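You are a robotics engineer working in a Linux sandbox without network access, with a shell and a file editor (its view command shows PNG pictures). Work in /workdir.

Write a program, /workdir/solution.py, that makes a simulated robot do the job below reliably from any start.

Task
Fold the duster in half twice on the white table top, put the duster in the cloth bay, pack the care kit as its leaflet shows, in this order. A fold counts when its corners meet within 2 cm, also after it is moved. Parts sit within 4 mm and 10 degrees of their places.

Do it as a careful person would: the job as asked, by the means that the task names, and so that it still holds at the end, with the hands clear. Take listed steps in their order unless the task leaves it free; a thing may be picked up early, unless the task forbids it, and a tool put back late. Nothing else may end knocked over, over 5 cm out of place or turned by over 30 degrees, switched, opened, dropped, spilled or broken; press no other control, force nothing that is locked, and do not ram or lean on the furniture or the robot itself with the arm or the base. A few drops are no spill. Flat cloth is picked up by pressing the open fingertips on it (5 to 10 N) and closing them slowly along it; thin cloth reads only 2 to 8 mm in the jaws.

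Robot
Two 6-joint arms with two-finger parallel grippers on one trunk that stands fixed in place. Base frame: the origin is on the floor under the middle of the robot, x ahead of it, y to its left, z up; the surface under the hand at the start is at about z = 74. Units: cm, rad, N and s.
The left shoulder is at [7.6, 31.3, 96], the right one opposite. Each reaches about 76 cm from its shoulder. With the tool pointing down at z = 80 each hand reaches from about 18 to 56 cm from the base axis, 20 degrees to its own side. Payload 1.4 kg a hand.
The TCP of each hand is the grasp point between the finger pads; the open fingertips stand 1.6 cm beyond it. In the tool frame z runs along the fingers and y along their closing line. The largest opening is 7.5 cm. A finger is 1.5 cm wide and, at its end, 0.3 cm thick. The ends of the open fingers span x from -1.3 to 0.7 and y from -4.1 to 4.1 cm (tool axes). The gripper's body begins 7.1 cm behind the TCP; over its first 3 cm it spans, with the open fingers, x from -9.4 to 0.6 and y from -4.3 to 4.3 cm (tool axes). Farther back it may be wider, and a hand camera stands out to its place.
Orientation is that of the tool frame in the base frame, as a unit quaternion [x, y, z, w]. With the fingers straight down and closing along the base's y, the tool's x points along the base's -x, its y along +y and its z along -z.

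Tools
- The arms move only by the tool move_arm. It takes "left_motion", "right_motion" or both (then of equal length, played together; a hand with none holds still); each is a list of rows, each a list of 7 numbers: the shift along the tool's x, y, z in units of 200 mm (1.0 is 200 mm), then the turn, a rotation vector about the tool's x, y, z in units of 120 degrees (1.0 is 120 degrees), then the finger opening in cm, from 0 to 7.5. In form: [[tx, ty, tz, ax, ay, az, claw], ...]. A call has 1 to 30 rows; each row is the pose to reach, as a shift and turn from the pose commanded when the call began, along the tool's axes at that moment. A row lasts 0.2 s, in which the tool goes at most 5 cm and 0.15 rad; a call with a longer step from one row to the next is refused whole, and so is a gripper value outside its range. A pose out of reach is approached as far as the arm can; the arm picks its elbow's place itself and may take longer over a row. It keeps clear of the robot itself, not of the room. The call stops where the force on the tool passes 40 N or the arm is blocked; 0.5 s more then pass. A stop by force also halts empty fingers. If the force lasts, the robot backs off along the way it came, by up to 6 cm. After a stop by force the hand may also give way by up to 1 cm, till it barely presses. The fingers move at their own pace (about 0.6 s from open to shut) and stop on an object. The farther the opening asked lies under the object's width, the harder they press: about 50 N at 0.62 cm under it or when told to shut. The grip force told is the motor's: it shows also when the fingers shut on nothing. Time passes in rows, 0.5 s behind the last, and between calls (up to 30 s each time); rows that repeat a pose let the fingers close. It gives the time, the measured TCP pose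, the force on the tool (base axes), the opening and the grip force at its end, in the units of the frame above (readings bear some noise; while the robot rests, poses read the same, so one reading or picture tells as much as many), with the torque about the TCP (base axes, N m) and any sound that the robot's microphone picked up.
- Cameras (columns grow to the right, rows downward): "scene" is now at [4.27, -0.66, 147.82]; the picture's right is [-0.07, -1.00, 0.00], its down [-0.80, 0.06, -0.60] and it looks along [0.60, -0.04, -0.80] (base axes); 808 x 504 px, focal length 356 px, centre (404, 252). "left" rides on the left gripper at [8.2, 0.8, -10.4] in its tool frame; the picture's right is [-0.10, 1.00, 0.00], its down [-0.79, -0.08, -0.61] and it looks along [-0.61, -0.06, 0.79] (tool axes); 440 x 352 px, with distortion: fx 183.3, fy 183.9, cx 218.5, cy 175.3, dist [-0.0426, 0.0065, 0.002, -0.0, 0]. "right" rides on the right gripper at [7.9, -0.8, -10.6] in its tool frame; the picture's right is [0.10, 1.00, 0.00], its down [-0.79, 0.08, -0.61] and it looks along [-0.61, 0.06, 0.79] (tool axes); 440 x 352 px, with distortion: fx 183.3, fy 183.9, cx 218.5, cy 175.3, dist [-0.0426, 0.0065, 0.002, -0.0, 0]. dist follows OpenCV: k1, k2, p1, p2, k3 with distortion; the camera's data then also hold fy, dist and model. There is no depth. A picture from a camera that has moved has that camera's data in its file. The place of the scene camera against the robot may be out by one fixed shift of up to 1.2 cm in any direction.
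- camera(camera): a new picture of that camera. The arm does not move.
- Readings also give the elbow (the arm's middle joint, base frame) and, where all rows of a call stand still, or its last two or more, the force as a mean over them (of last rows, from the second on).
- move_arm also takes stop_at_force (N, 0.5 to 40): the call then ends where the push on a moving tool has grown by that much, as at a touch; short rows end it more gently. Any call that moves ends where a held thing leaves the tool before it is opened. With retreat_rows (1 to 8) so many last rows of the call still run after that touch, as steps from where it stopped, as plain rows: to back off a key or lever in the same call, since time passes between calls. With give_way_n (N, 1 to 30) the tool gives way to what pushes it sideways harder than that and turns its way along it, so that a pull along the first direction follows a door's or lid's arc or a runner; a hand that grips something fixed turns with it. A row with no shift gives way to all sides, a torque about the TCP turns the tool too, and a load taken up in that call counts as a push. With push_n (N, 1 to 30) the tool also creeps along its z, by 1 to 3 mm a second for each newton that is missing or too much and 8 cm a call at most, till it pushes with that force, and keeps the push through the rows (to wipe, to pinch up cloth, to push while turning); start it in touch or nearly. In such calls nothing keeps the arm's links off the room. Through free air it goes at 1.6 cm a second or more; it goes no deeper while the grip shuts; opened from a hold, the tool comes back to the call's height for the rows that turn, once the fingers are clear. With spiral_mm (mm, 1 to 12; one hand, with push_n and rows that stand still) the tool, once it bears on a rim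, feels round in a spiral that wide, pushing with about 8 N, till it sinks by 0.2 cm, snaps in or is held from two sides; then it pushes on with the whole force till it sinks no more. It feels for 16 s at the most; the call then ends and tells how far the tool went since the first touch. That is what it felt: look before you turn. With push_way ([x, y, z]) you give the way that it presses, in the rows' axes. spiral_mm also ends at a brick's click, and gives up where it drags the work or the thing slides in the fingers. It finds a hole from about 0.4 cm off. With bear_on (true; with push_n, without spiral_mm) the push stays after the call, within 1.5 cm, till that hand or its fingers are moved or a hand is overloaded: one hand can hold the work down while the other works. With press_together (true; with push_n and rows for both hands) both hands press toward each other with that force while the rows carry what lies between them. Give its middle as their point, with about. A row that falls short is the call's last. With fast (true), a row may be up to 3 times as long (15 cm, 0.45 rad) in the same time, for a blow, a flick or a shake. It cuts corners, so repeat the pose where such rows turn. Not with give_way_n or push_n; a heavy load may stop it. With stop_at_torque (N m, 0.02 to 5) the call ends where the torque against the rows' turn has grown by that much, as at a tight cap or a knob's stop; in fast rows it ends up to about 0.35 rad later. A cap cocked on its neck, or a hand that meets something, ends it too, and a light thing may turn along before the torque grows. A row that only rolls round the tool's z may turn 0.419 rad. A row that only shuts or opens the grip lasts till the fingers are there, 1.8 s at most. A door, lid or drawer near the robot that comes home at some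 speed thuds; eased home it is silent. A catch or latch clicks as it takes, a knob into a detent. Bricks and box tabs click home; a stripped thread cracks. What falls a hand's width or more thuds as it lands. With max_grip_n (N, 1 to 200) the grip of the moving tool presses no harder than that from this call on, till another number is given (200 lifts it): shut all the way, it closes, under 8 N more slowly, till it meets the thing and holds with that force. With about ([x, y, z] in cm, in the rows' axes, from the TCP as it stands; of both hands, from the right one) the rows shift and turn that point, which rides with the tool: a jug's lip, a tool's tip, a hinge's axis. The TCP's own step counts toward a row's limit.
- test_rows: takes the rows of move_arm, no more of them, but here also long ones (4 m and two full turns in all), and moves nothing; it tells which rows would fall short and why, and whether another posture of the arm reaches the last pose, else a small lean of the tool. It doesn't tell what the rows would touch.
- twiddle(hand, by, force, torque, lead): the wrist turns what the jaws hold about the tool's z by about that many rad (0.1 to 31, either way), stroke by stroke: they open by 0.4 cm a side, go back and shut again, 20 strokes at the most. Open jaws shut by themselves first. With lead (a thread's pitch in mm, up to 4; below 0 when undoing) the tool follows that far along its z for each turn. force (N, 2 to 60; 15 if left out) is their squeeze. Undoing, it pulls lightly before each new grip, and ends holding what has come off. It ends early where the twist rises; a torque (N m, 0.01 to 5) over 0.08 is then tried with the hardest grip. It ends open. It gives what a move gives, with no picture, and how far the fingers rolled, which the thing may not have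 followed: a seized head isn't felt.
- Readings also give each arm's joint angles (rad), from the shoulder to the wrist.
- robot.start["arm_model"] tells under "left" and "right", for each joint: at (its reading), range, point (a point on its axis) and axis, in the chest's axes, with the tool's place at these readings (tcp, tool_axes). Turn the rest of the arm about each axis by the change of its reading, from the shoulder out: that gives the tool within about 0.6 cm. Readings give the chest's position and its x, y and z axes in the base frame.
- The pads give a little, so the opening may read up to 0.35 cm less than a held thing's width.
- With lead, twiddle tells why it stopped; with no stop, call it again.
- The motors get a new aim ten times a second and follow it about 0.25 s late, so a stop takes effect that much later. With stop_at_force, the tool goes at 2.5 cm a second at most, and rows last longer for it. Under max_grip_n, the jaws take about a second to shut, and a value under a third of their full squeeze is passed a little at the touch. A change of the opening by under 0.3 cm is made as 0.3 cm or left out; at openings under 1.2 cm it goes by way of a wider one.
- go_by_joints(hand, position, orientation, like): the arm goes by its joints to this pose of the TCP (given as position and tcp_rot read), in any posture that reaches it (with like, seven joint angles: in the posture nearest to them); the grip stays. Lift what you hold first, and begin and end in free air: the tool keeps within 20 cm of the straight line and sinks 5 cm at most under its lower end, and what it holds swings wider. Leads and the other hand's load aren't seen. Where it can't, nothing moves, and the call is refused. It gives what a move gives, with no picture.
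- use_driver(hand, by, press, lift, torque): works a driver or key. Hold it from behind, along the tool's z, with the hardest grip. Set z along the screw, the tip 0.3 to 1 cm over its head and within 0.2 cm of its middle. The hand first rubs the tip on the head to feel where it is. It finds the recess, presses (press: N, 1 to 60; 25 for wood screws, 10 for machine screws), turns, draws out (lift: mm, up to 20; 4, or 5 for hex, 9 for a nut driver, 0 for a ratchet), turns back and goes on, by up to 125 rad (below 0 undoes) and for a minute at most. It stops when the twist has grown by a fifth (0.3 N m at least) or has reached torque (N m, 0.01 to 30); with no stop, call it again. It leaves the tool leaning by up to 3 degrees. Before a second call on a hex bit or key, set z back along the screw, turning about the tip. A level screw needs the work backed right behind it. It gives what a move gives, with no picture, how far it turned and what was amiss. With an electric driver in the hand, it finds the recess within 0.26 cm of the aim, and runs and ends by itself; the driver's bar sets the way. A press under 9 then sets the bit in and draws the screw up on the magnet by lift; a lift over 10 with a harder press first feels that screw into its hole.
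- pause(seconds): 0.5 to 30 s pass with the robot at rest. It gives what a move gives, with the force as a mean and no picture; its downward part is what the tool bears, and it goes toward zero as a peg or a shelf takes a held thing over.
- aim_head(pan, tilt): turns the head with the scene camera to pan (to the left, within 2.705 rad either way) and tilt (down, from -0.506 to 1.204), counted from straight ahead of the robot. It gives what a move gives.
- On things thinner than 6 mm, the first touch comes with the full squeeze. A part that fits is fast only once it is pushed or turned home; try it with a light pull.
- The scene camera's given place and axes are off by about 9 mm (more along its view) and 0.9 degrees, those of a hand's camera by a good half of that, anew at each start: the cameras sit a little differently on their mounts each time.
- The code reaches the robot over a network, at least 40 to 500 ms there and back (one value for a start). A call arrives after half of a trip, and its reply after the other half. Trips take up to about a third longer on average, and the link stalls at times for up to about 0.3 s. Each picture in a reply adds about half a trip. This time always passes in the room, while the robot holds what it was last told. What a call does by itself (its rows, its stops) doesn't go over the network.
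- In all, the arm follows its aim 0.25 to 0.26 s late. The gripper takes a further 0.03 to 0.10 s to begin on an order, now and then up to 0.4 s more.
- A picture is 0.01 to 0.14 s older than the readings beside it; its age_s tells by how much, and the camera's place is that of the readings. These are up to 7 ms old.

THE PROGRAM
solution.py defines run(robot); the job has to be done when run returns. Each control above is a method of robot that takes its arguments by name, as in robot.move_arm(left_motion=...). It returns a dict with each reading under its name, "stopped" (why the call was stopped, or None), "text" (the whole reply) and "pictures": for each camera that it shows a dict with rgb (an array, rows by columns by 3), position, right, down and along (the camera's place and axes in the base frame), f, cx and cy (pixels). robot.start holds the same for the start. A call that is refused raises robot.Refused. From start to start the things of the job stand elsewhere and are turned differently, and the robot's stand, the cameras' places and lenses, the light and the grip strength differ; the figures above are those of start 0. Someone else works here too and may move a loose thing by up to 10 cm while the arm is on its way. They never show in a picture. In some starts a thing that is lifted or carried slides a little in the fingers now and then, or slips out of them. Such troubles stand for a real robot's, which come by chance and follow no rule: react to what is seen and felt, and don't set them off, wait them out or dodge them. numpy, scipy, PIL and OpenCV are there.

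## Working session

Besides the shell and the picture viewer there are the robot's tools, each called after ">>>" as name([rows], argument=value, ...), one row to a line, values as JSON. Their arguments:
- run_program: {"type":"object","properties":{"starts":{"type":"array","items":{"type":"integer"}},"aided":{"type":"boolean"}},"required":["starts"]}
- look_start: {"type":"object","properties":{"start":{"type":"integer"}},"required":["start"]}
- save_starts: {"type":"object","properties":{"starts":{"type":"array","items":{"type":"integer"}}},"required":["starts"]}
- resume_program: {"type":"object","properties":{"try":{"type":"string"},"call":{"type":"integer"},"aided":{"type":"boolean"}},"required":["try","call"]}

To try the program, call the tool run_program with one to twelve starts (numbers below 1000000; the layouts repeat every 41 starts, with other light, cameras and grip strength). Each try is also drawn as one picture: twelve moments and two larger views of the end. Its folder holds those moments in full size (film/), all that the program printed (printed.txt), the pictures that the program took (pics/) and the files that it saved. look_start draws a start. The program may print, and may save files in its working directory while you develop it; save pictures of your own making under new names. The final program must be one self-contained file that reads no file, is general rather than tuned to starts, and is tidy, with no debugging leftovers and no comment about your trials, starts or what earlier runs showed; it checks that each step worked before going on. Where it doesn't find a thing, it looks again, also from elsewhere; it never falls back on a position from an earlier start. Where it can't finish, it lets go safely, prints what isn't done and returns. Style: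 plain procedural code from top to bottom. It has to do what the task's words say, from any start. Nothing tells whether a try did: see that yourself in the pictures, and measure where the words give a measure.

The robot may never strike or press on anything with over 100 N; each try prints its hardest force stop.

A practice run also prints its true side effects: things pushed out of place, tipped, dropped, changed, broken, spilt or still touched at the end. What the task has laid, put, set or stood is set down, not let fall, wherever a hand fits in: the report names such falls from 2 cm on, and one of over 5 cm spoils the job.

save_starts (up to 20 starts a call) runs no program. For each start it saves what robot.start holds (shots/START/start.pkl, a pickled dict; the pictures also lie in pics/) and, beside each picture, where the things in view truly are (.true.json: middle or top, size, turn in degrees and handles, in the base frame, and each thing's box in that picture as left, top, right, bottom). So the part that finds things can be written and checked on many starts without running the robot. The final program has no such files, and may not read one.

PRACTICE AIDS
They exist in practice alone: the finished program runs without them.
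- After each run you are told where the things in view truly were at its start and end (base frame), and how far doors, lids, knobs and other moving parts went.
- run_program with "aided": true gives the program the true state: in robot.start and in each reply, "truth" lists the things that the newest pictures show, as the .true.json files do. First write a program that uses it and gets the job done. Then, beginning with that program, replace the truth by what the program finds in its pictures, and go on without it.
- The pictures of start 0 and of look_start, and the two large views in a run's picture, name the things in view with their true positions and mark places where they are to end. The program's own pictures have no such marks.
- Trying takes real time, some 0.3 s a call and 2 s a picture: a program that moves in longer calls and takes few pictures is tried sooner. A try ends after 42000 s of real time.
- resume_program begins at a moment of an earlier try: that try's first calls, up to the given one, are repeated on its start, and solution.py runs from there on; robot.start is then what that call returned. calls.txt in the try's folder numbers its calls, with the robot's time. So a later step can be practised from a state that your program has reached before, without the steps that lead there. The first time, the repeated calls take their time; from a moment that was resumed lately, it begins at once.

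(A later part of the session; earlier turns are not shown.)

```bash
cd /workdir/runs && for s in 3 5 7 9 11 13 16 17 18; do echo "== $s"; awk '/ START /{p=1} p&&/START|corner right|bear|pinch|TENT|SHOW|RELEASED|LOST|short|stopped/{print} /RELEASED|LOST/{p=0}' 185_start$s/log.txt | sed -e 's/in tool.*F / F /' | cut -c1-215; done 2>&1 | head -190
```

```text
== 3
 460.4 START (-0.1 0.3 0.7) (-29.1 0.2 1.1) (-28.8 1.0 0.0) max 29.1
 464.5 corner right 0.82 [32.24 -6.83] [-0.2  0.2] 0.00 (2, array([ 2.4, 13.9])) 
 469.2    bear right 1.00 6.9 [-0.32 -0.07]
 470.5    bear right 1.00 8.0 [-0.32 -0.05]
 471.8    bear right 0.95 7.5 [-0.29 -0.07]
 473.1    bear right -0.04 8.3 [-0.28 -0.06]
 477.4    pinch right [34.8  -6.19] open 3.8 down [-0.28 -0.06 -0.18] got [-0.39  1.73 -0.09] gap 0.22 (2, [-2.0, 9.8, -1.5])
 481.1 TENT [ 0.05 -0.94] [[0.1, 0.2], [-0.5, -1.4]]
 490.8 SHOW ready top/bot [[-0.5, 2.3, 2.9], [0.2, 0.7, 0.2]] L [1.  4.6 2.8] K [5.  9.1 8.7]  F 0.1 6.03 0.22 far [[29.1, 1.5, 0.1], [28.0, 0.8, 0.7]]
 492.7 SHOW in top/bot [[0.4, 2.1, 3.4], [0.3, 0.6, 0.6]] L [4.1 4.7 2.9] K [5.  9.1 8.7]  F 0.2 6.03 0.22 far [[29.1, 1.5, 0.1], [28.0, 0.8, 0.7]]
 497.0 SHOW shut top/bot [[1.0, 2.3, 4.8], [1.1, 1.5, 1.9]] L [2.7 5.2 2.2] K [5.  9.1 8.7]  F 1.2 0.22 0.22 far [[27.8, 1.4, 0.1], [25.8, 0.7, 0.8]]
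 502.1 SHOW lay top/bot [[-9.7, 2.7, 18.6], [-11.0, 0.8, 16.7]] L [-9.7  4.7 14.6] K [-9.8 12.3 13.7]  F -0.2 0.22 0.22 far [[8.0, -0.1, 0.1], [6.2, -0.8, 0.8]]
 506.6 SHOW lay top/bot [[0.6, 0.4, 10.3], [-1.1, -1.8, 9.0]] L [-1.1  2.   6.6] K [-2.  10.   6.8]  F -0.8 0.22 0.22 far [[8.8, 0.4, 0.1], [7.1, -0.6, 0.9]]
 509.1 SHOW lay top/bot [[5.1, 1.0, 6.7], [3.4, -1.3, 5.7]] L [3.1 2.3 3.1] K [ 1.3 10.1  3.7]  F -0.3 0.22 0.22 far [[9.0, 0.4, 0.1], [7.3, -0.5, 0.9]]
 511.4 SHOW down top/bot [[7.5, 1.3, 4.8], [5.8, -0.9, 3.7]] L [5.6 2.7 1.2] K [ 4.3 10.6  1.8]  F 2.7 0.22 0.22 far [[9.3, 0.6, 0.1], [7.9, -0.5, 0.4]]
 513.9 RELEASED (-1.7 0.8 0.1) (1.3 -0.4 0.0) (-0.9 1.5 0.8) max 3.2
== 5
 495.7 START (-0.6 0.5 0.0) (-29.2 0.7 1.0) (-29.1 0.2 0.1) max 29.2
 499.8 corner right 0.82 [32.1  -6.38] [-0.2  0.3] 0.00 (3, array([ 2.6, 13.4])) 
 504.9    bear right 1.00 6.6 [-0.42 -0.17]
 506.2    bear right 0.82 8.4 [-0.43 -0.17]
 507.6    bear right 0.90 6.7 [-0.39 -0.16]
 508.9    bear right 1.00 8.8 [-0.4  -0.16]
 510.2    bear right 0.63 8.4 [-0.39 -0.12]
 511.5    bear right -0.26 8.5 [-0.27 -0.05]
 516.0    pinch right [34.68 -5.79] open 3.8 down [-0.27 -0.05  0.15] got [0.69 2.07 0.24] gap 0.2 (3, [-0.0, 11.8, -2.2])
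 519.9 TENT [0.62 0.07] [[0.3, 0.1], [-0.1, 0.6]]
 530.8 SHOW ready top/bot [[0.6, -0.6, 0.9], [0.9, -0.2, 0.7]] L [1.6 3.6 2.9] K [5.8 8.2 8.9]  F 0.8 5.96 0.2 far [[29.6, 0.9, 0.1], [29.0, 0.3, 0.1]]
 532.8 SHOW in top/bot [[0.6, -0.6, 0.8], [0.9, -0.1, 0.6]] L [4.7 3.7 2.8] K [5.8 8.2 8.9]  F 0.2 5.96 0.2 far [[29.6, 0.9, 0.1], [29.0, 0.3, 0.1]]
 537.4 SHOW shut top/bot [[2.6, -0.4, 3.8], [2.2, 0.0, 2.1]] L [3.5 4.2 2.2] K [5.7 8.2 8.8]  F 2.0 0.21 0.2 far [[29.4, 0.8, 0.1], [28.7, 0.2, 0.1]]
 542.9 SHOW lay top/bot [[-9.4, 1.4, 17.8], [-10.8, 1.0, 16.7]] L [-10.3   4.9  14.7] K [-10.4  12.3  14. ]  F -0.9 0.21 0.2 far [[7.3, 1.5, 0.1], [6.2, 1.0, 0.1]]
 547.7 SHOW lay top/bot [[0.8, 1.5, 9.1], [-0.9, 1.0, 8.6]] L [-1.3  4.7  6.6] K [-1.5 12.6  7. ]  F -1.1 0.21 0.2 far [[7.3, 1.5, 0.2], [6.2, 1.0, 0.1]]
 550.5 SHOW lay top/bot [[4.9, 1.5, 5.3], [3.4, 1.2, 5.0]] L [2.7 5.  3.3] K [ 3.1 13.   4.2]  F -0.1 0.21 0.2 far [[7.0, 0.7, 0.1], [5.8, 0.4, 0.1]]
 553.5 SHOW down top/bot [[6.9, 0.8, 3.6], [5.1, 0.7, 3.5]] L [5.2 4.5 1.8] K [ 7.5 12.1  2.7]  F 3.1 0.21 0.2 far [[7.3, 0.8, 0.2], [6.6, 0.4, 0.2]]
 556.2 RELEASED (-0.6 0.8 0.0) (0.7 0.5 0.0) (-0.5 0.9 0.0) max 1.3
== 7
 643.6 START (-0.2 0.7 1.2) (-29.3 1.0 1.0) (-29.2 0.9 0.1) max 29.3
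 647.6 corner right 0.79 [32.8  -6.44] [-0.1  0.5] 0.00 (2, array([ 2.3, 13.7])) 
 652.1    bear right 0.56 6.7 [-0.22 -0.11]
 653.3    bear right 0.87 8.2 [-0.18 -0.14]
 654.5    bear right 0.78 8.1 [-0.18 -0.09]
 655.7    bear right 0.78 6.5 [-0.17  0.  ]
 656.9    bear right 0.74 8.0 [-0.17 -0.02]
 658.1    bear right 0.68 9.7 [-0.16 -0.01]
 662.3    pinch right [35.46 -5.59] open 3.8 down [-0.16 -0.01  0.06] got [0.37 2.17 0.14] gap 0.2 (2, [-0.2, 12.0, -1.8])
 665.8 TENT [ 0.01 -0.03] [[0.2, 0.1], [0.2, 0.2]]
 675.3 SHOW ready top/bot [[0.2, -0.1, 1.0], [0.2, -0.0, 0.2]] L [1.  3.7 2.8] K [5.3 8.3 8.8]  F 0.2 5.97 0.2 far [[29.6, 1.3, 0.2], [29.4, 0.5, 1.4]]
 677.1 SHOW in top/bot [[0.3, -0.1, 0.9], [0.2, -0.0, 0.1]] L [4.1 3.8 2.9] K [5.3 8.3 8.8]  F 1.1 5.97 0.2 far [[29.6, 1.3, 0.2], [29.4, 0.5, 1.4]]
 681.3 SHOW shut top/bot [[1.7, -0.2, 3.2], [0.3, 2.0, 2.0]] L [2.6 4.3 2.3] K [5.2 8.4 8.8]  F 2.0 0.2 0.2 far [[28.5, 1.1, 0.2], [28.4, 0.4, 1.5]]
 686.5 SHOW lay top/bot [[-10.1, 1.1, 17.1], [-12.0, 1.0, 16.1]] L [-10.8   4.8  14.7] K [-10.9  12.3  13.9]  F -0.1 0.2 0.2 far [[7.1, 2.1, 0.2], [6.8, 1.5, 1.5]]
 690.7 SHOW lay top/bot [[0.0, 1.8, 8.8], [-1.4, 1.6, 8.3]] L [-1.5  5.2  6.7] K [-1.8 13.1  7. ]  F 0.0 0.2 0.2 far [[6.8, 1.9, 0.1], [6.5, 1.0, 0.9]]
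 693.0 SHOW lay top/bot [[4.2, 1.6, 4.7], [2.5, 1.4, 4.8]] L [2.3 5.  3.3] K [ 2.6 13.   4.1]  F 0.3 0.2 0.2 far [[6.7, 1.8, 0.1], [6.2, 0.8, 0.9]]
 695.0 SHOW down top/bot [[6.2, 1.3, 3.0], [4.5, 1.4, 3.0]] L [4.7 5.  1.4] K [ 5.1 12.6  2.4]  F 2.8 0.2 0.2 far [[6.7, 1.4, 0.1], [6.3, 0.4, 0.4]]
 697.4 RELEASED (-0.4 1.0 0.3) (-0.2 0.9 0.3) (-0.8 0.3 0.9) max 1.3
1168.2 START (0.4 0.5 0.1) (-28.7 0.6 0.9) (-29.0 0.3 0.3) max 29.4
1172.2 corner right 0.81 [32.93 -6.54] [-0.1  0.2] 0.00 (0, array([ 2.3, 14.1])) 
1176.7    bear right 0.92 8.5 [-0.34  0.  ]
1177.9    bear right 1.00 7.8 [-0.31 -0.01]
1179.1    bear right 0.89 8.6 [-0.3  -0.01]
1180.3    bear right -0.62 7.7 [-0.29 -0.03]
1181.5    bear right -0.58 7.8 [-0.29 -0.04]
1182.7    bear right 0.74 7.5 [-0.31 -0.02]
1187.4    pinch right [35.6 -6. ] open 3.8 down [-0.31 -0.02  0.06] got [0.33 1.59 0.26] gap 0.17 (0, [-0.3, 12.4, -1.7])
1191.0 TENT [ 0.86 -0.17] [[0.1, 0.2], [-0.3, 0.2]]
1200.5 SHOW ready top/bot [[1.0, -0.1, 1.9], [0.6, -0.0, 2.0]] L [1.8 3.8 2.9] K [5.5 9.3 9. ]  F 0.1 6.04 0.17 far [[29.3, 0.8, 0.1], [29.8, 0.2, 0.2]]
1202.4 SHOW in top/bot [[1.3, -0.3, 2.2], [1.2, -0.3, 2.2]] L [5.  3.9 2.9] K [5.5 9.3 9.1]  F -0.1 6.04 0.17 far [[29.3, 0.8, 0.1], [29.8, 0.2, 0.2]]
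1206.6 SHOW shut top/bot [[2.4, -0.3, 3.7], [1.6, -0.2, 2.9]] L [3.2 4.3 1.8] K [5.5 9.3 9. ]  F 0.7 0.2 0.17 far [[27.9, 0.6, 0.1], [28.3, -0.0, 0.2]]
1211.8 SHOW lay top/bot [[-9.4, 2.2, 17.9], [-11.9, 1.3, 17.7]] L [-11.    5.1  14.8] K [-11.1  12.9  14.4]  F 0.1 0.2 0.17 far [[5.0, -0.2, 0.1], [5.3, -0.8, 0.2]]
1216.0 SHOW lay top/bot [[-0.4, 1.1, 9.1], [-2.6, 0.4, 9.8]] L [-2.8  3.8  6.7] K [-3.  12.1  7.4]  F -0.2 0.2 0.17 far [[5.0, -0.2, 0.1], [5.3, -0.8, 0.3]]
1218.3 SHOW lay top/bot [[3.8, 0.6, 4.9], [1.7, 0.0, 6.3]] L [1.  3.5 3.3] K [ 2.1 11.8  4.5]  F 0.5 0.2 0.17 far [[4.9, -0.2, 0.1], [5.2, -0.7, 0.1]]
1220.3 SHOW down top/bot [[5.2, -0.2, 2.8], [3.8, -0.1, 3.6]] L [3.2 3.2 0.7] K [ 4.6 11.4  2.3]  F 0.1 0.2 0.17 far [[4.4, -0.6, 0.1], [4.8, -1.2, 0.1]]
1222.7 RELEASED (0.3 0.5 0.1) (1.4 -0.1 0.3) (1.1 0.1 0.3) max 1.4
== 9
 519.9 START (0.7 0.3 0.4) (-28.0 0.1 0.9) (-28.7 0.3 -0.4) max 29.3
 524.1 corner right 0.82 [32.4  -6.21] [0.  0.1] 0.00 (3, array([ 2.5, 13.7])) 
 529.2    bear right 0.74 9.1 [-0.39  0.08]
 530.5    bear right 0.97 7.3 [-0.37  0.05]
 531.8    bear right 0.72 8.5 [-0.36  0.07]
 533.1    bear right -0.95 7.0 [-0.35  0.05]
 534.5    bear right -0.53 8.5 [-0.34  0.03]
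 535.8    bear right 0.92 7.8 [-0.33  0.03]
 540.2    pinch right [35.17 -5.75] open 3.8 down [-0.33  0.03  0.2 ] got [0.46 1.47 0.3 ] gap 0.2 (3, [-0.8, 11.2, -0.9])
 544.1 TENT [ 1.85 -1.31] [[-1.0, 0.5], [-2.1, 0.3]]
 555.0 SHOW ready top/bot [[0.4, 1.9, 1.5], [-0.4, 2.8, 0.1]] L [3.1 4.9 2.8] K [5.8 9.5 9.1]  F 0.6 5.98 0.2 far [[28.4, 0.9, 0.6], [29.1, 0.6, 0.9]]
 557.0 SHOW in top/bot [[1.5, 0.6, 3.0], [0.8, 4.0, 0.1]] L [5.8 5.1 2.9] K [5.8 9.5 9.1]  F 0.0 5.98 0.2 far [[28.4, 0.9, 0.6], [29.1, 0.6, 0.9]]
 561.5 SHOW shut top/bot [[2.6, 0.3, 4.3], [3.7, 6.4, 0.6]] L [4.4 5.7 2.1] K [5.8 9.6 9.1]  F 1.8 0.22 0.2 far [[28.2, 1.0, 0.6], [28.9, 0.6, 0.9]]
 567.0 SHOW lay top/bot [[-8.1, 2.7, 18.9], [-12.0, 5.0, 13.1]] L [-9.9  5.  14.7] K [-10.4  11.9  14.3]  F -1.6 0.22 0.2 far [[4.6, -3.1, 0.5], [5.2, -3.6, 0.8]]
 571.6 SHOW lay top/bot [[0.9, 0.8, 9.7], [-4.3, 3.8, 5.8]] L [-2.1  3.5  6.6] K [-2.3 11.1  7.4]  F -0.2 0.22 0.2 far [[4.6, -3.1, 0.6], [5.3, -3.5, 0.9]]
 574.4 SHOW lay top/bot [[5.1, 1.2, 5.8], [-0.8, 3.9, 2.4]] L [1.8 4.  3.2] K [ 1.8 11.7  4.3]  F -0.8 0.22 0.2 far [[4.7, -3.1, 0.6], [5.4, -3.5, 0.9]]
 576.9 SHOW down top/bot [[7.1, 1.3, 4.2], [0.9, 3.6, 0.9]] L [3.7 4.  1.5] K [ 4.4 11.6  2.1]  F 2.8 0.22 0.2 far [[5.2, -3.2, 0.6], [6.0, -3.6, 1.0]]
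 579.5 RELEASED (0.8 0.3 0.4) (3.6 -2.6 -0.4) (3.0 -3.0 -0.2) max 4.5
== 11
1119.4 START (-1.6 1.5 0.3) (-29.2 1.6 0.0) (-28.7 0.4 0.0) max 29.2
1123.6 corner right 0.82 [33.15 -7.1 ] [-0.1  0.2] 0.00 (1, array([ 2.3, 12.8])) 
1128.8    bear right 1.00 5.9 [-0.43  0.  ]
1130.2    bear right 0.53 6.3 [-0.35 -0.13]
1131.5    bear right 0.65 8.0 [-0.34 -0.14]
1132.9    bear right 0.62 8.1 [-0.35 -0.13]
1134.2    bear right 0.63 7.9 [-0.29 -0.08]
1135.6    bear right -0.30 8.5 [-0.2  -0.03]
1140.1    pinch right [35.82 -6.53] open 3.8 down [-0.2  -0.03  0.15] got [0.31 1.96 0.23] gap 0.09 (1, [-0.5, 10.8, -2.1])
1144.1 TENT [0.16 0.13] [[0.1, -0.1], [0.6, -1.5]]
1154.2 SHOW ready top/bot [[0.2, -0.1, 0.1], [0.8, 1.4, 0.1]] L [1.1 3.5 2.9] K [5.8 8.8 9. ]  F 1.1 6.03 0.09 far [[29.4, 2.3, 0.1], [27.9, 0.7, 0.5]]
1156.6 SHOW in top/bot [[0.2, -0.1, 0.1], [0.8, 1.4, 0.1]] L [4.3 3.7 2.9] K [5.8 8.8 9. ]  F 1.3 6.03 0.09 far [[29.4, 2.3, 0.1], [27.9, 0.7, 0.5]]
1161.2 SHOW shut top/bot [[0.2, -0.1, 0.1], [0.8, 1.4, 0.1]] L [2.  3.6 1.3] K [5.8 8.8 9. ]  F 1.0 0.0 0.09 far [[29.4, 2.3, 0.1], [27.9, 0.7, 0.5]]
1167.6 LOST 3.0 0.09 ['work_on_duster', 'second_fold', 'take_both_layers']
1186.6 START (-1.5 1.5 0.4) (-29.8 1.8 0.0) (-29.2 0.0 0.0) max 29.8
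1190.8 corner right 0.79 [32.78 -6.16] [0.4 0. ] 0.03 (1, array([ 1.8, 12.4])) 
1196.1    bear right 1.00 3.8 [0.11 0.14]
1197.4    bear right 0.70 8.2 [0.15 0.09]
1198.8    bear right -0.68 8.1 [0.14 0.09]
1200.2    bear right -0.70 8.1 [0.13 0.08]
1201.5    bear right -0.59 6.8 [0.11 0.13]
1202.9    bear right -0.25 7.0 [0.09 0.15]
1207.4    pinch right [35.95 -5.79] open 3.8 down [0.09 0.15 0.18] got [0.27 1.49 0.28] gap 0.18 (1, [-2.5, 9.7, -1.9])
1211.6 TENT [-0.98 -3.94] [[-0.9, -0.7], [1.5, -4.1]]
1222.8 SHOW ready top/bot [[-1.4, 6.1, 2.3], [1.1, 8.8, 0.1]] L [-0.1  7.5  3.9] K [5.3 9.7 9.1]  F 0.8 6.0 0.18 far [[27.5, 4.1, 0.1], [26.0, 2.5, 0.4]]
1225.1 SHOW in top/bot [[1.9, 9.5, 0.7], [3.9, 10.2, 0.1]] L [2.7 7.7 2.6] K [5.4 9.7 9.1]  F 0.1 6.0 0.18 far [[27.5, 4.2, 0.1], [26.0, 2.5, 0.5]]
1229.7 SHOW shut top/bot [[1.4, 9.4, 1.6], [4.2, 10.3, 0.1]] L [1.2 8.  1.6] K [5.4 9.7 9.1]  F 1.4 0.18 0.18 far [[27.5, 4.2, 0.1], [25.5, 2.3, 0.6]]
1235.3 SHOW lay top/bot [[-11.2, 5.7, 15.7], [-11.6, 11.9, 5.2]] L [-11.3   4.3  16. ] K [-11.4  13.5  13.9]  F 0.8 0.18 0.18 far [[6.9, 4.8, 0.1], [5.0, 2.7, 0.4]]
1238.3    PLAY None ['right hand out of reach, approached as far as the arm can: row 3 (row 3: joint 6 at its end (1 is at the shoulder); short by 0.9 cm and 0.052 rad)']
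1239.5    PLAY None ['right hand out of reach, approached as far as the arm can: row 1 (row 1: joint 6 at its end (1 is at the shoulder); short by 2.1 cm and 0.105 rad)']
1240.4    PLAY None ['right hand out of reach, approached as far as the arm can: row 1 (row 1: joint 6 at its end (1 is at the shoulder); short by 2.3 cm and 0.087 rad)']
1242.2 SHOW lay top/bot [[-2.2, 7.8, 7.5], [-10.9, 13.8, 1.6]] L [-2.2  6.3  7.7] K [-4.1 15.6  6.4]  F -0.2 0.18 0.18 far [[6.3, 4.7, 0.1], [4.3, 2.8, 0.5]]
1245.2 SHOW lay top/bot [[1.0, 8.6, 4.0], [-8.7, 13.9, 2.5]] L [1.2 7.2 4.2] K [-0.2 16.4  3.5]  F 0.4 0.18 0.18 far [[6.4, 4.5, 0.1], [4.3, 2.7, 0.5]]
1248.0 SHOW down top/bot [[3.5, 8.7, 1.5], [-4.8, 16.6, 2.8]] L [3.9 7.4 1.7] K [ 3.8 16.7  1.7]  F 1.4 0.18 0.18 far [[6.2, 3.6, 0.1], [3.6, 2.3, 0.2]]
1250.8 RELEASED (-2.5 1.2 0.3) (0.1 -0.8 2.0) (-11.2 -13.2 2.7) max 17.5
== 13
 817.7 START (-1.3 -0.5 1.0) (-29.4 0.3 0.1) (-29.3 0.6 0.0) max 29.4
 821.7 corner right 0.82 [32.5  -6.59] [-0.2  0.1] 0.00 (2, array([ 2. , 14.2])) 
 826.2    bear right 1.00 7.3 [-0.41 -0.06]
 827.4    bear right 1.00 7.9 [-0.39 -0.08]
 828.6    bear right 0.87 7.1 [-0.35 -0.05]
 829.8    bear right -0.14 7.4 [-0.35 -0.04]
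 834.0    pinch right [35.06 -6.11] open 3.8 down [-0.35 -0.04 -0.  ] got [0.07 1.65 0.02] gap 0.21 (2, [-2.2, 9.7, -1.8])
 837.5 TENT [-0.21 -1.91] [[0.1, 0.2], [-0.6, -1.9]]
 847.7 SHOW ready top/bot [[-0.8, 4.5, 2.5], [-0.0, 1.8, 0.1]] L [1.2 5.8 3. ] K [5.2 9.3 8.8]  F 0.8 5.95 0.21 far [[29.1, 0.7, 0.1], [27.0, 1.1, 1.1]]
 849.5 SHOW in top/bot [[-0.2, 5.5, 3.3], [0.1, 2.1, 0.1]] L [3.8 5.7 2.7] K [5.3 9.3 8.8]  F 0.0 5.95 0.21 far [[29.1, 0.7, 0.1], [27.0, 1.1, 1.1]]
 853.6 SHOW shut top/bot [[0.3, 5.3, 4.7], [1.8, 1.8, 1.8]] L [2.2 6.1 1.8] K [5.3 9.3 8.8]  F 2.3 0.21 0.21 far [[28.2, 0.5, 0.1], [25.5, 0.7, 1.1]]
 858.8 SHOW lay top/bot [[-9.9, 5.3, 18.5], [-9.7, 0.9, 16.4]] L [-10.1   5.   14.8] K [-10.6  12.5  13.6]  F 0.0 0.21 0.21 far [[8.2, 1.8, 0.1], [5.6, 1.8, 1.1]]
 862.8 SHOW lay top/bot [[0.9, 5.4, 10.1], [1.1, 1.1, 7.9]] L [-0.6  4.7  6.7] K [-1.4 12.7  6.9]  F 0.0 0.21 0.21 far [[8.2, 1.8, 0.1], [5.6, 1.8, 1.1]]
 865.0 SHOW lay top/bot [[5.1, 5.8, 6.6], [3.7, 1.4, 5.1]] L [3.3 5.1 3.4] K [ 2.3 13.2  4.1]  F -0.7 0.21 0.21 far [[8.1, 1.7, 0.1], [5.5, 1.7, 1.1]]
 866.9 SHOW down top/bot [[7.5, 5.8, 4.6], [6.0, 1.3, 3.2]] L [5.6 5.2 1.5] K [ 5.4 13.1  2.6]  F 2.5 0.21 0.21 far [[8.1, 1.2, 0.1], [5.6, 1.5, 1.1]]
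 869.3 RELEASED (-2.2 0.0 0.9) (2.5 -2.7 0.3) (-0.1 0.1 1.1) max 5.5
== 16
 544.6 START (0.5 -0.0 0.3) (-28.0 0.1 0.5) (-27.8 0.0 0.4) max 28.5
 548.7 corner right 0.81 [32.53 -4.44] [-0.1  0.6] -0.03 (3, array([ 3.5, 13.8])) 
 553.6    bear right 0.91 5.7 [-0.31 -0.05]
 555.0    bear right 0.98 8.5 [-0.23 -0.08]
 556.2    bear right 0.65 8.3 [-0.23 -0.07]
 557.5    bear right 0.81 8.2 [-0.23 -0.09]
 558.8    bear right 0.96 6.8 [-0.23 -0.06]
 560.1    bear right -1.00 8.7 [-0.21 -0.07]
 565.1    pinch right [35.22 -3.67] open 3.8 down [-0.21 -0.07 -0.16] got [ 0.43  2.19 -0.06] gap 0.16 (3, [0.7, 12.2, -1.2])
 568.9 TENT [0.67 0.54] [[0.4, 0.2], [0.3, 0.4]]
 578.5 SHOW ready top/bot [[1.0, -1.0, 1.2], [1.0, -0.8, 1.0]] L [1.6 3.1 3. ] K [5.3 8.8 8.5]  F 0.2 6.05 0.13 far [[28.9, 0.4, 0.6], [29.4, 0.4, 0.8]]
 580.7 SHOW in top/bot [[1.3, -1.3, 1.0], [1.4, -0.6, 0.9]] L [4.9 3.2 2.8] K [5.4 8.7 8.5]  F 0.4 6.05 0.13 far [[28.9, 0.4, 0.6], [29.4, 0.4, 0.8]]
 585.2 SHOW shut top/bot [[2.4, -1.9, 2.3], [2.3, -0.8, 1.5]] L [3.  3.3 1.6] K [5.4 8.7 8.5]  F 0.6 0.22 0.13 far [[28.9, 0.5, 0.5], [29.3, 0.5, 0.8]]
 590.6    PLAY None ['right hand out of reach, approached as far as the arm can: row 22 (row 22: joint 6 at its end (1 is at the shoulder); short by 1.3 cm and 0.0 rad)']
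 591.6    PLAY None ['right hand out of reach, approached as far as the arm can: row 1 (row 1: joint 6 at its end (1 is at the shoulder); short by 0.9 cm and 0.017 rad)']
 592.5    PLAY None ['right hand out of reach, approached as far as the arm can: row 1 (row 1: joint 6 at its end (1 is at the shoulder); short by 0.9 cm and 0.017 rad)']
 593.4    PLAY None ['right hand out of reach, approached as far as the arm can: row 1 (row 1: joint 6 at its end (1 is at the shoulder); short by 0.8 cm and 0.017 rad)']
 593.4 SHOW lay top/bot [[-12.1, -0.7, 17.8], [-12.1, -0.1, 16.4]] L [-11.5   4.3  15.6] K [-10.7  13.6  13.4]  F -0.9 0.22 0.13 far [[5.5, -1.9, 0.6], [5.9, -2.0, 0.9]]
 596.2    PLAY None ['right hand out of reach, approached as far as the arm can: row 4 (row 4: joint 6 at its end (1 is at the shoulder); short by 1.0 cm and 0.017 rad)']
 598.5 SHOW lay top/bot [[-1.9, -1.8, 8.8], [-2.4, -1.2, 7.4]] L [-3.1  2.9  6.9] K [-3.1 13.1  5.8]  F -0.8 0.22 0.13 far [[5.5, -1.9, 0.6], [5.9, -2.0, 0.9]]
 601.2 SHOW lay top/bot [[2.3, -2.5, 5.0], [1.6, -1.9, 3.8]] L [0.7 2.2 3.5] K [ 1.4 12.6  2.6]  F -0.4 0.22 0.13 far [[5.5, -1.9, 0.6], [5.9, -2.0, 0.9]]
 603.5 SHOW down top/bot [[5.1, -2.7, 2.3], [2.4, -1.9, 1.7]] L [3.2 2.  0.9] K [ 3.6 12.6  1.2]  F 1.3 0.22 0.13 far [[5.5, -1.9, 0.1], [6.0, -2.0, 0.7]]
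 606.1 RELEASED (0.4 0.3 0.0) (0.1 0.6 0.1) (-1.8 0.5 0.3) max 2.2
== 17
 751.2 START (-1.1 0.9 1.1) (-29.2 1.3 -0.5) (-28.3 1.1 -0.3) max 29.2
 755.5 corner right 0.81 [32.24  0.03] [0.1 0.3] 0.00 (3, array([ 3.2, 13.5])) 
 760.5    bear right 0.71 6.5 [-0.36 -0.1 ]
 761.8    bear right 0.88 7.6 [-0.35 -0.09]
 763.1    bear right 1.00 8.7 [-0.34 -0.08]
 764.4    bear right 0.81 7.2 [-0.32 -0.09]
 765.7    bear right -0.37 7.2 [-0.28 -0.1 ]
 770.1    pinch right [35.12  0.6 ] open 3.8 down [-0.28 -0.1  -0.02] got [0.27 1.81 0.05] gap 0.24 (3, [0.3, 11.9, -1.3])
 773.9 TENT [ 0.21 -1.79] [[0.2, 0.8], [-0.6, 0.7]]
 783.5 SHOW ready top/bot [[-0.5, 1.3, 0.1], [0.4, 1.1, 0.2]] L [1.2 5.6 3. ] K [5.6 8.6 8.9]  F 0.6 6.02 0.24 far [[29.4, 1.4, 0.6], [28.4, 0.5, 1.7]]
 785.5 SHOW in top/bot [[-0.2, 2.2, 0.2], [0.5, 1.4, 0.1]] L [4.3 5.4 2.8] K [5.6 8.6 8.9]  F -0.1 6.02 0.24 far [[29.4, 1.4, 0.6], [28.4, 0.5, 1.7]]
 789.9 SHOW shut top/bot [[2.0, 1.0, 3.6], [2.1, 1.5, 1.9]] L [3.  5.9 2.3] K [5.5 8.7 8.9]  F 2.3 0.2 0.24 far [[29.0, 1.4, 0.6], [27.9, 0.4, 1.7]]
 794.9    PLAY None ['right hand out of reach, approached as far as the arm can: row 20 (row 20: joint 6 at its end (1 is at the shoulder); short by 1.4 cm and 0.017 rad)']
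 795.8    PLAY None ['right hand out of reach, approached as far as the arm can: row 1 (row 1: joint 6 at its end (1 is at the shoulder); short by 2.5 cm and 0.035 rad)']
 796.6    PLAY None ['right hand out of reach, approached as far as the arm can: row 1 (row 1: joint 6 at its end (1 is at the shoulder); short by 3.0 cm and 0.052 rad)']
 797.5    PLAY None ['right hand out of reach, approached as far as the arm can: row 1 (row 1: joint 6 at its end (1 is at the shoulder); short by 2.8 cm and 0.07 rad)']
 797.5 SHOW lay top/bot [[-10.7, 0.4, 18.9], [-11.3, 0.3, 17.5]] L [-10.9   4.4  15.9] K [-8.4 11.5 13.4]  F -1.4 0.2 0.22 far [[6.5, 0.7, 0.6], [5.5, -0.3, 1.7]]
 800.0    PLAY None ['right hand out of reach, approached as far as the arm can: row 1 (row 1: joint 6 at its end (1 is at the shoulder); short by 1.0 cm and 0.035 rad)']
 801.0    PLAY None ['right hand out of reach, approached as far as the arm can: row 1 (row 1: joint 6 at its end (1 is at the shoulder); short by 3.1 cm and 0.14 rad)']
 801.9    PLAY None ['right hand out of reach, approached as far as the arm can: row 1 (row 1: joint 6 at its end (1 is at the shoulder); short by 2.6 cm and 0.105 rad)']
```

```bash
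cd /workdir/dev && python3 t22.py '185*' turned
```

```text
185/3 d2.4>2.4 g0.22 cam y 0.8 z 14.9
185/5 d2.5>2.8 g0.2 cam y 0.9 z 15.8
185/7 d2.4>2.8 g0.2 cam y 0.3 z 15.2
185/7 d2.5>2.3 g0.17 cam y 0.9 z 15.4
185/9 d2.6>2.2 g0.2 cam y 0.8 z 15.6
185/11 d2.5>2.7 g0.09 cam y 0.5 z 15.7
185/11 d2.6>2.1 g0.18 cam y 1.0 z 16.6
185/13 d2.5>2.4 g0.21 cam y 0.5 z 15.5
185/16 d2.5>2.9 g0.16 cam y 0.8 z 15.8
185/17 d2.5>2.6 g0.24 cam y 1.0 z 16.2
185/18 d2.5>2.2 g0.23 cam y 1.4 z 15.8
```

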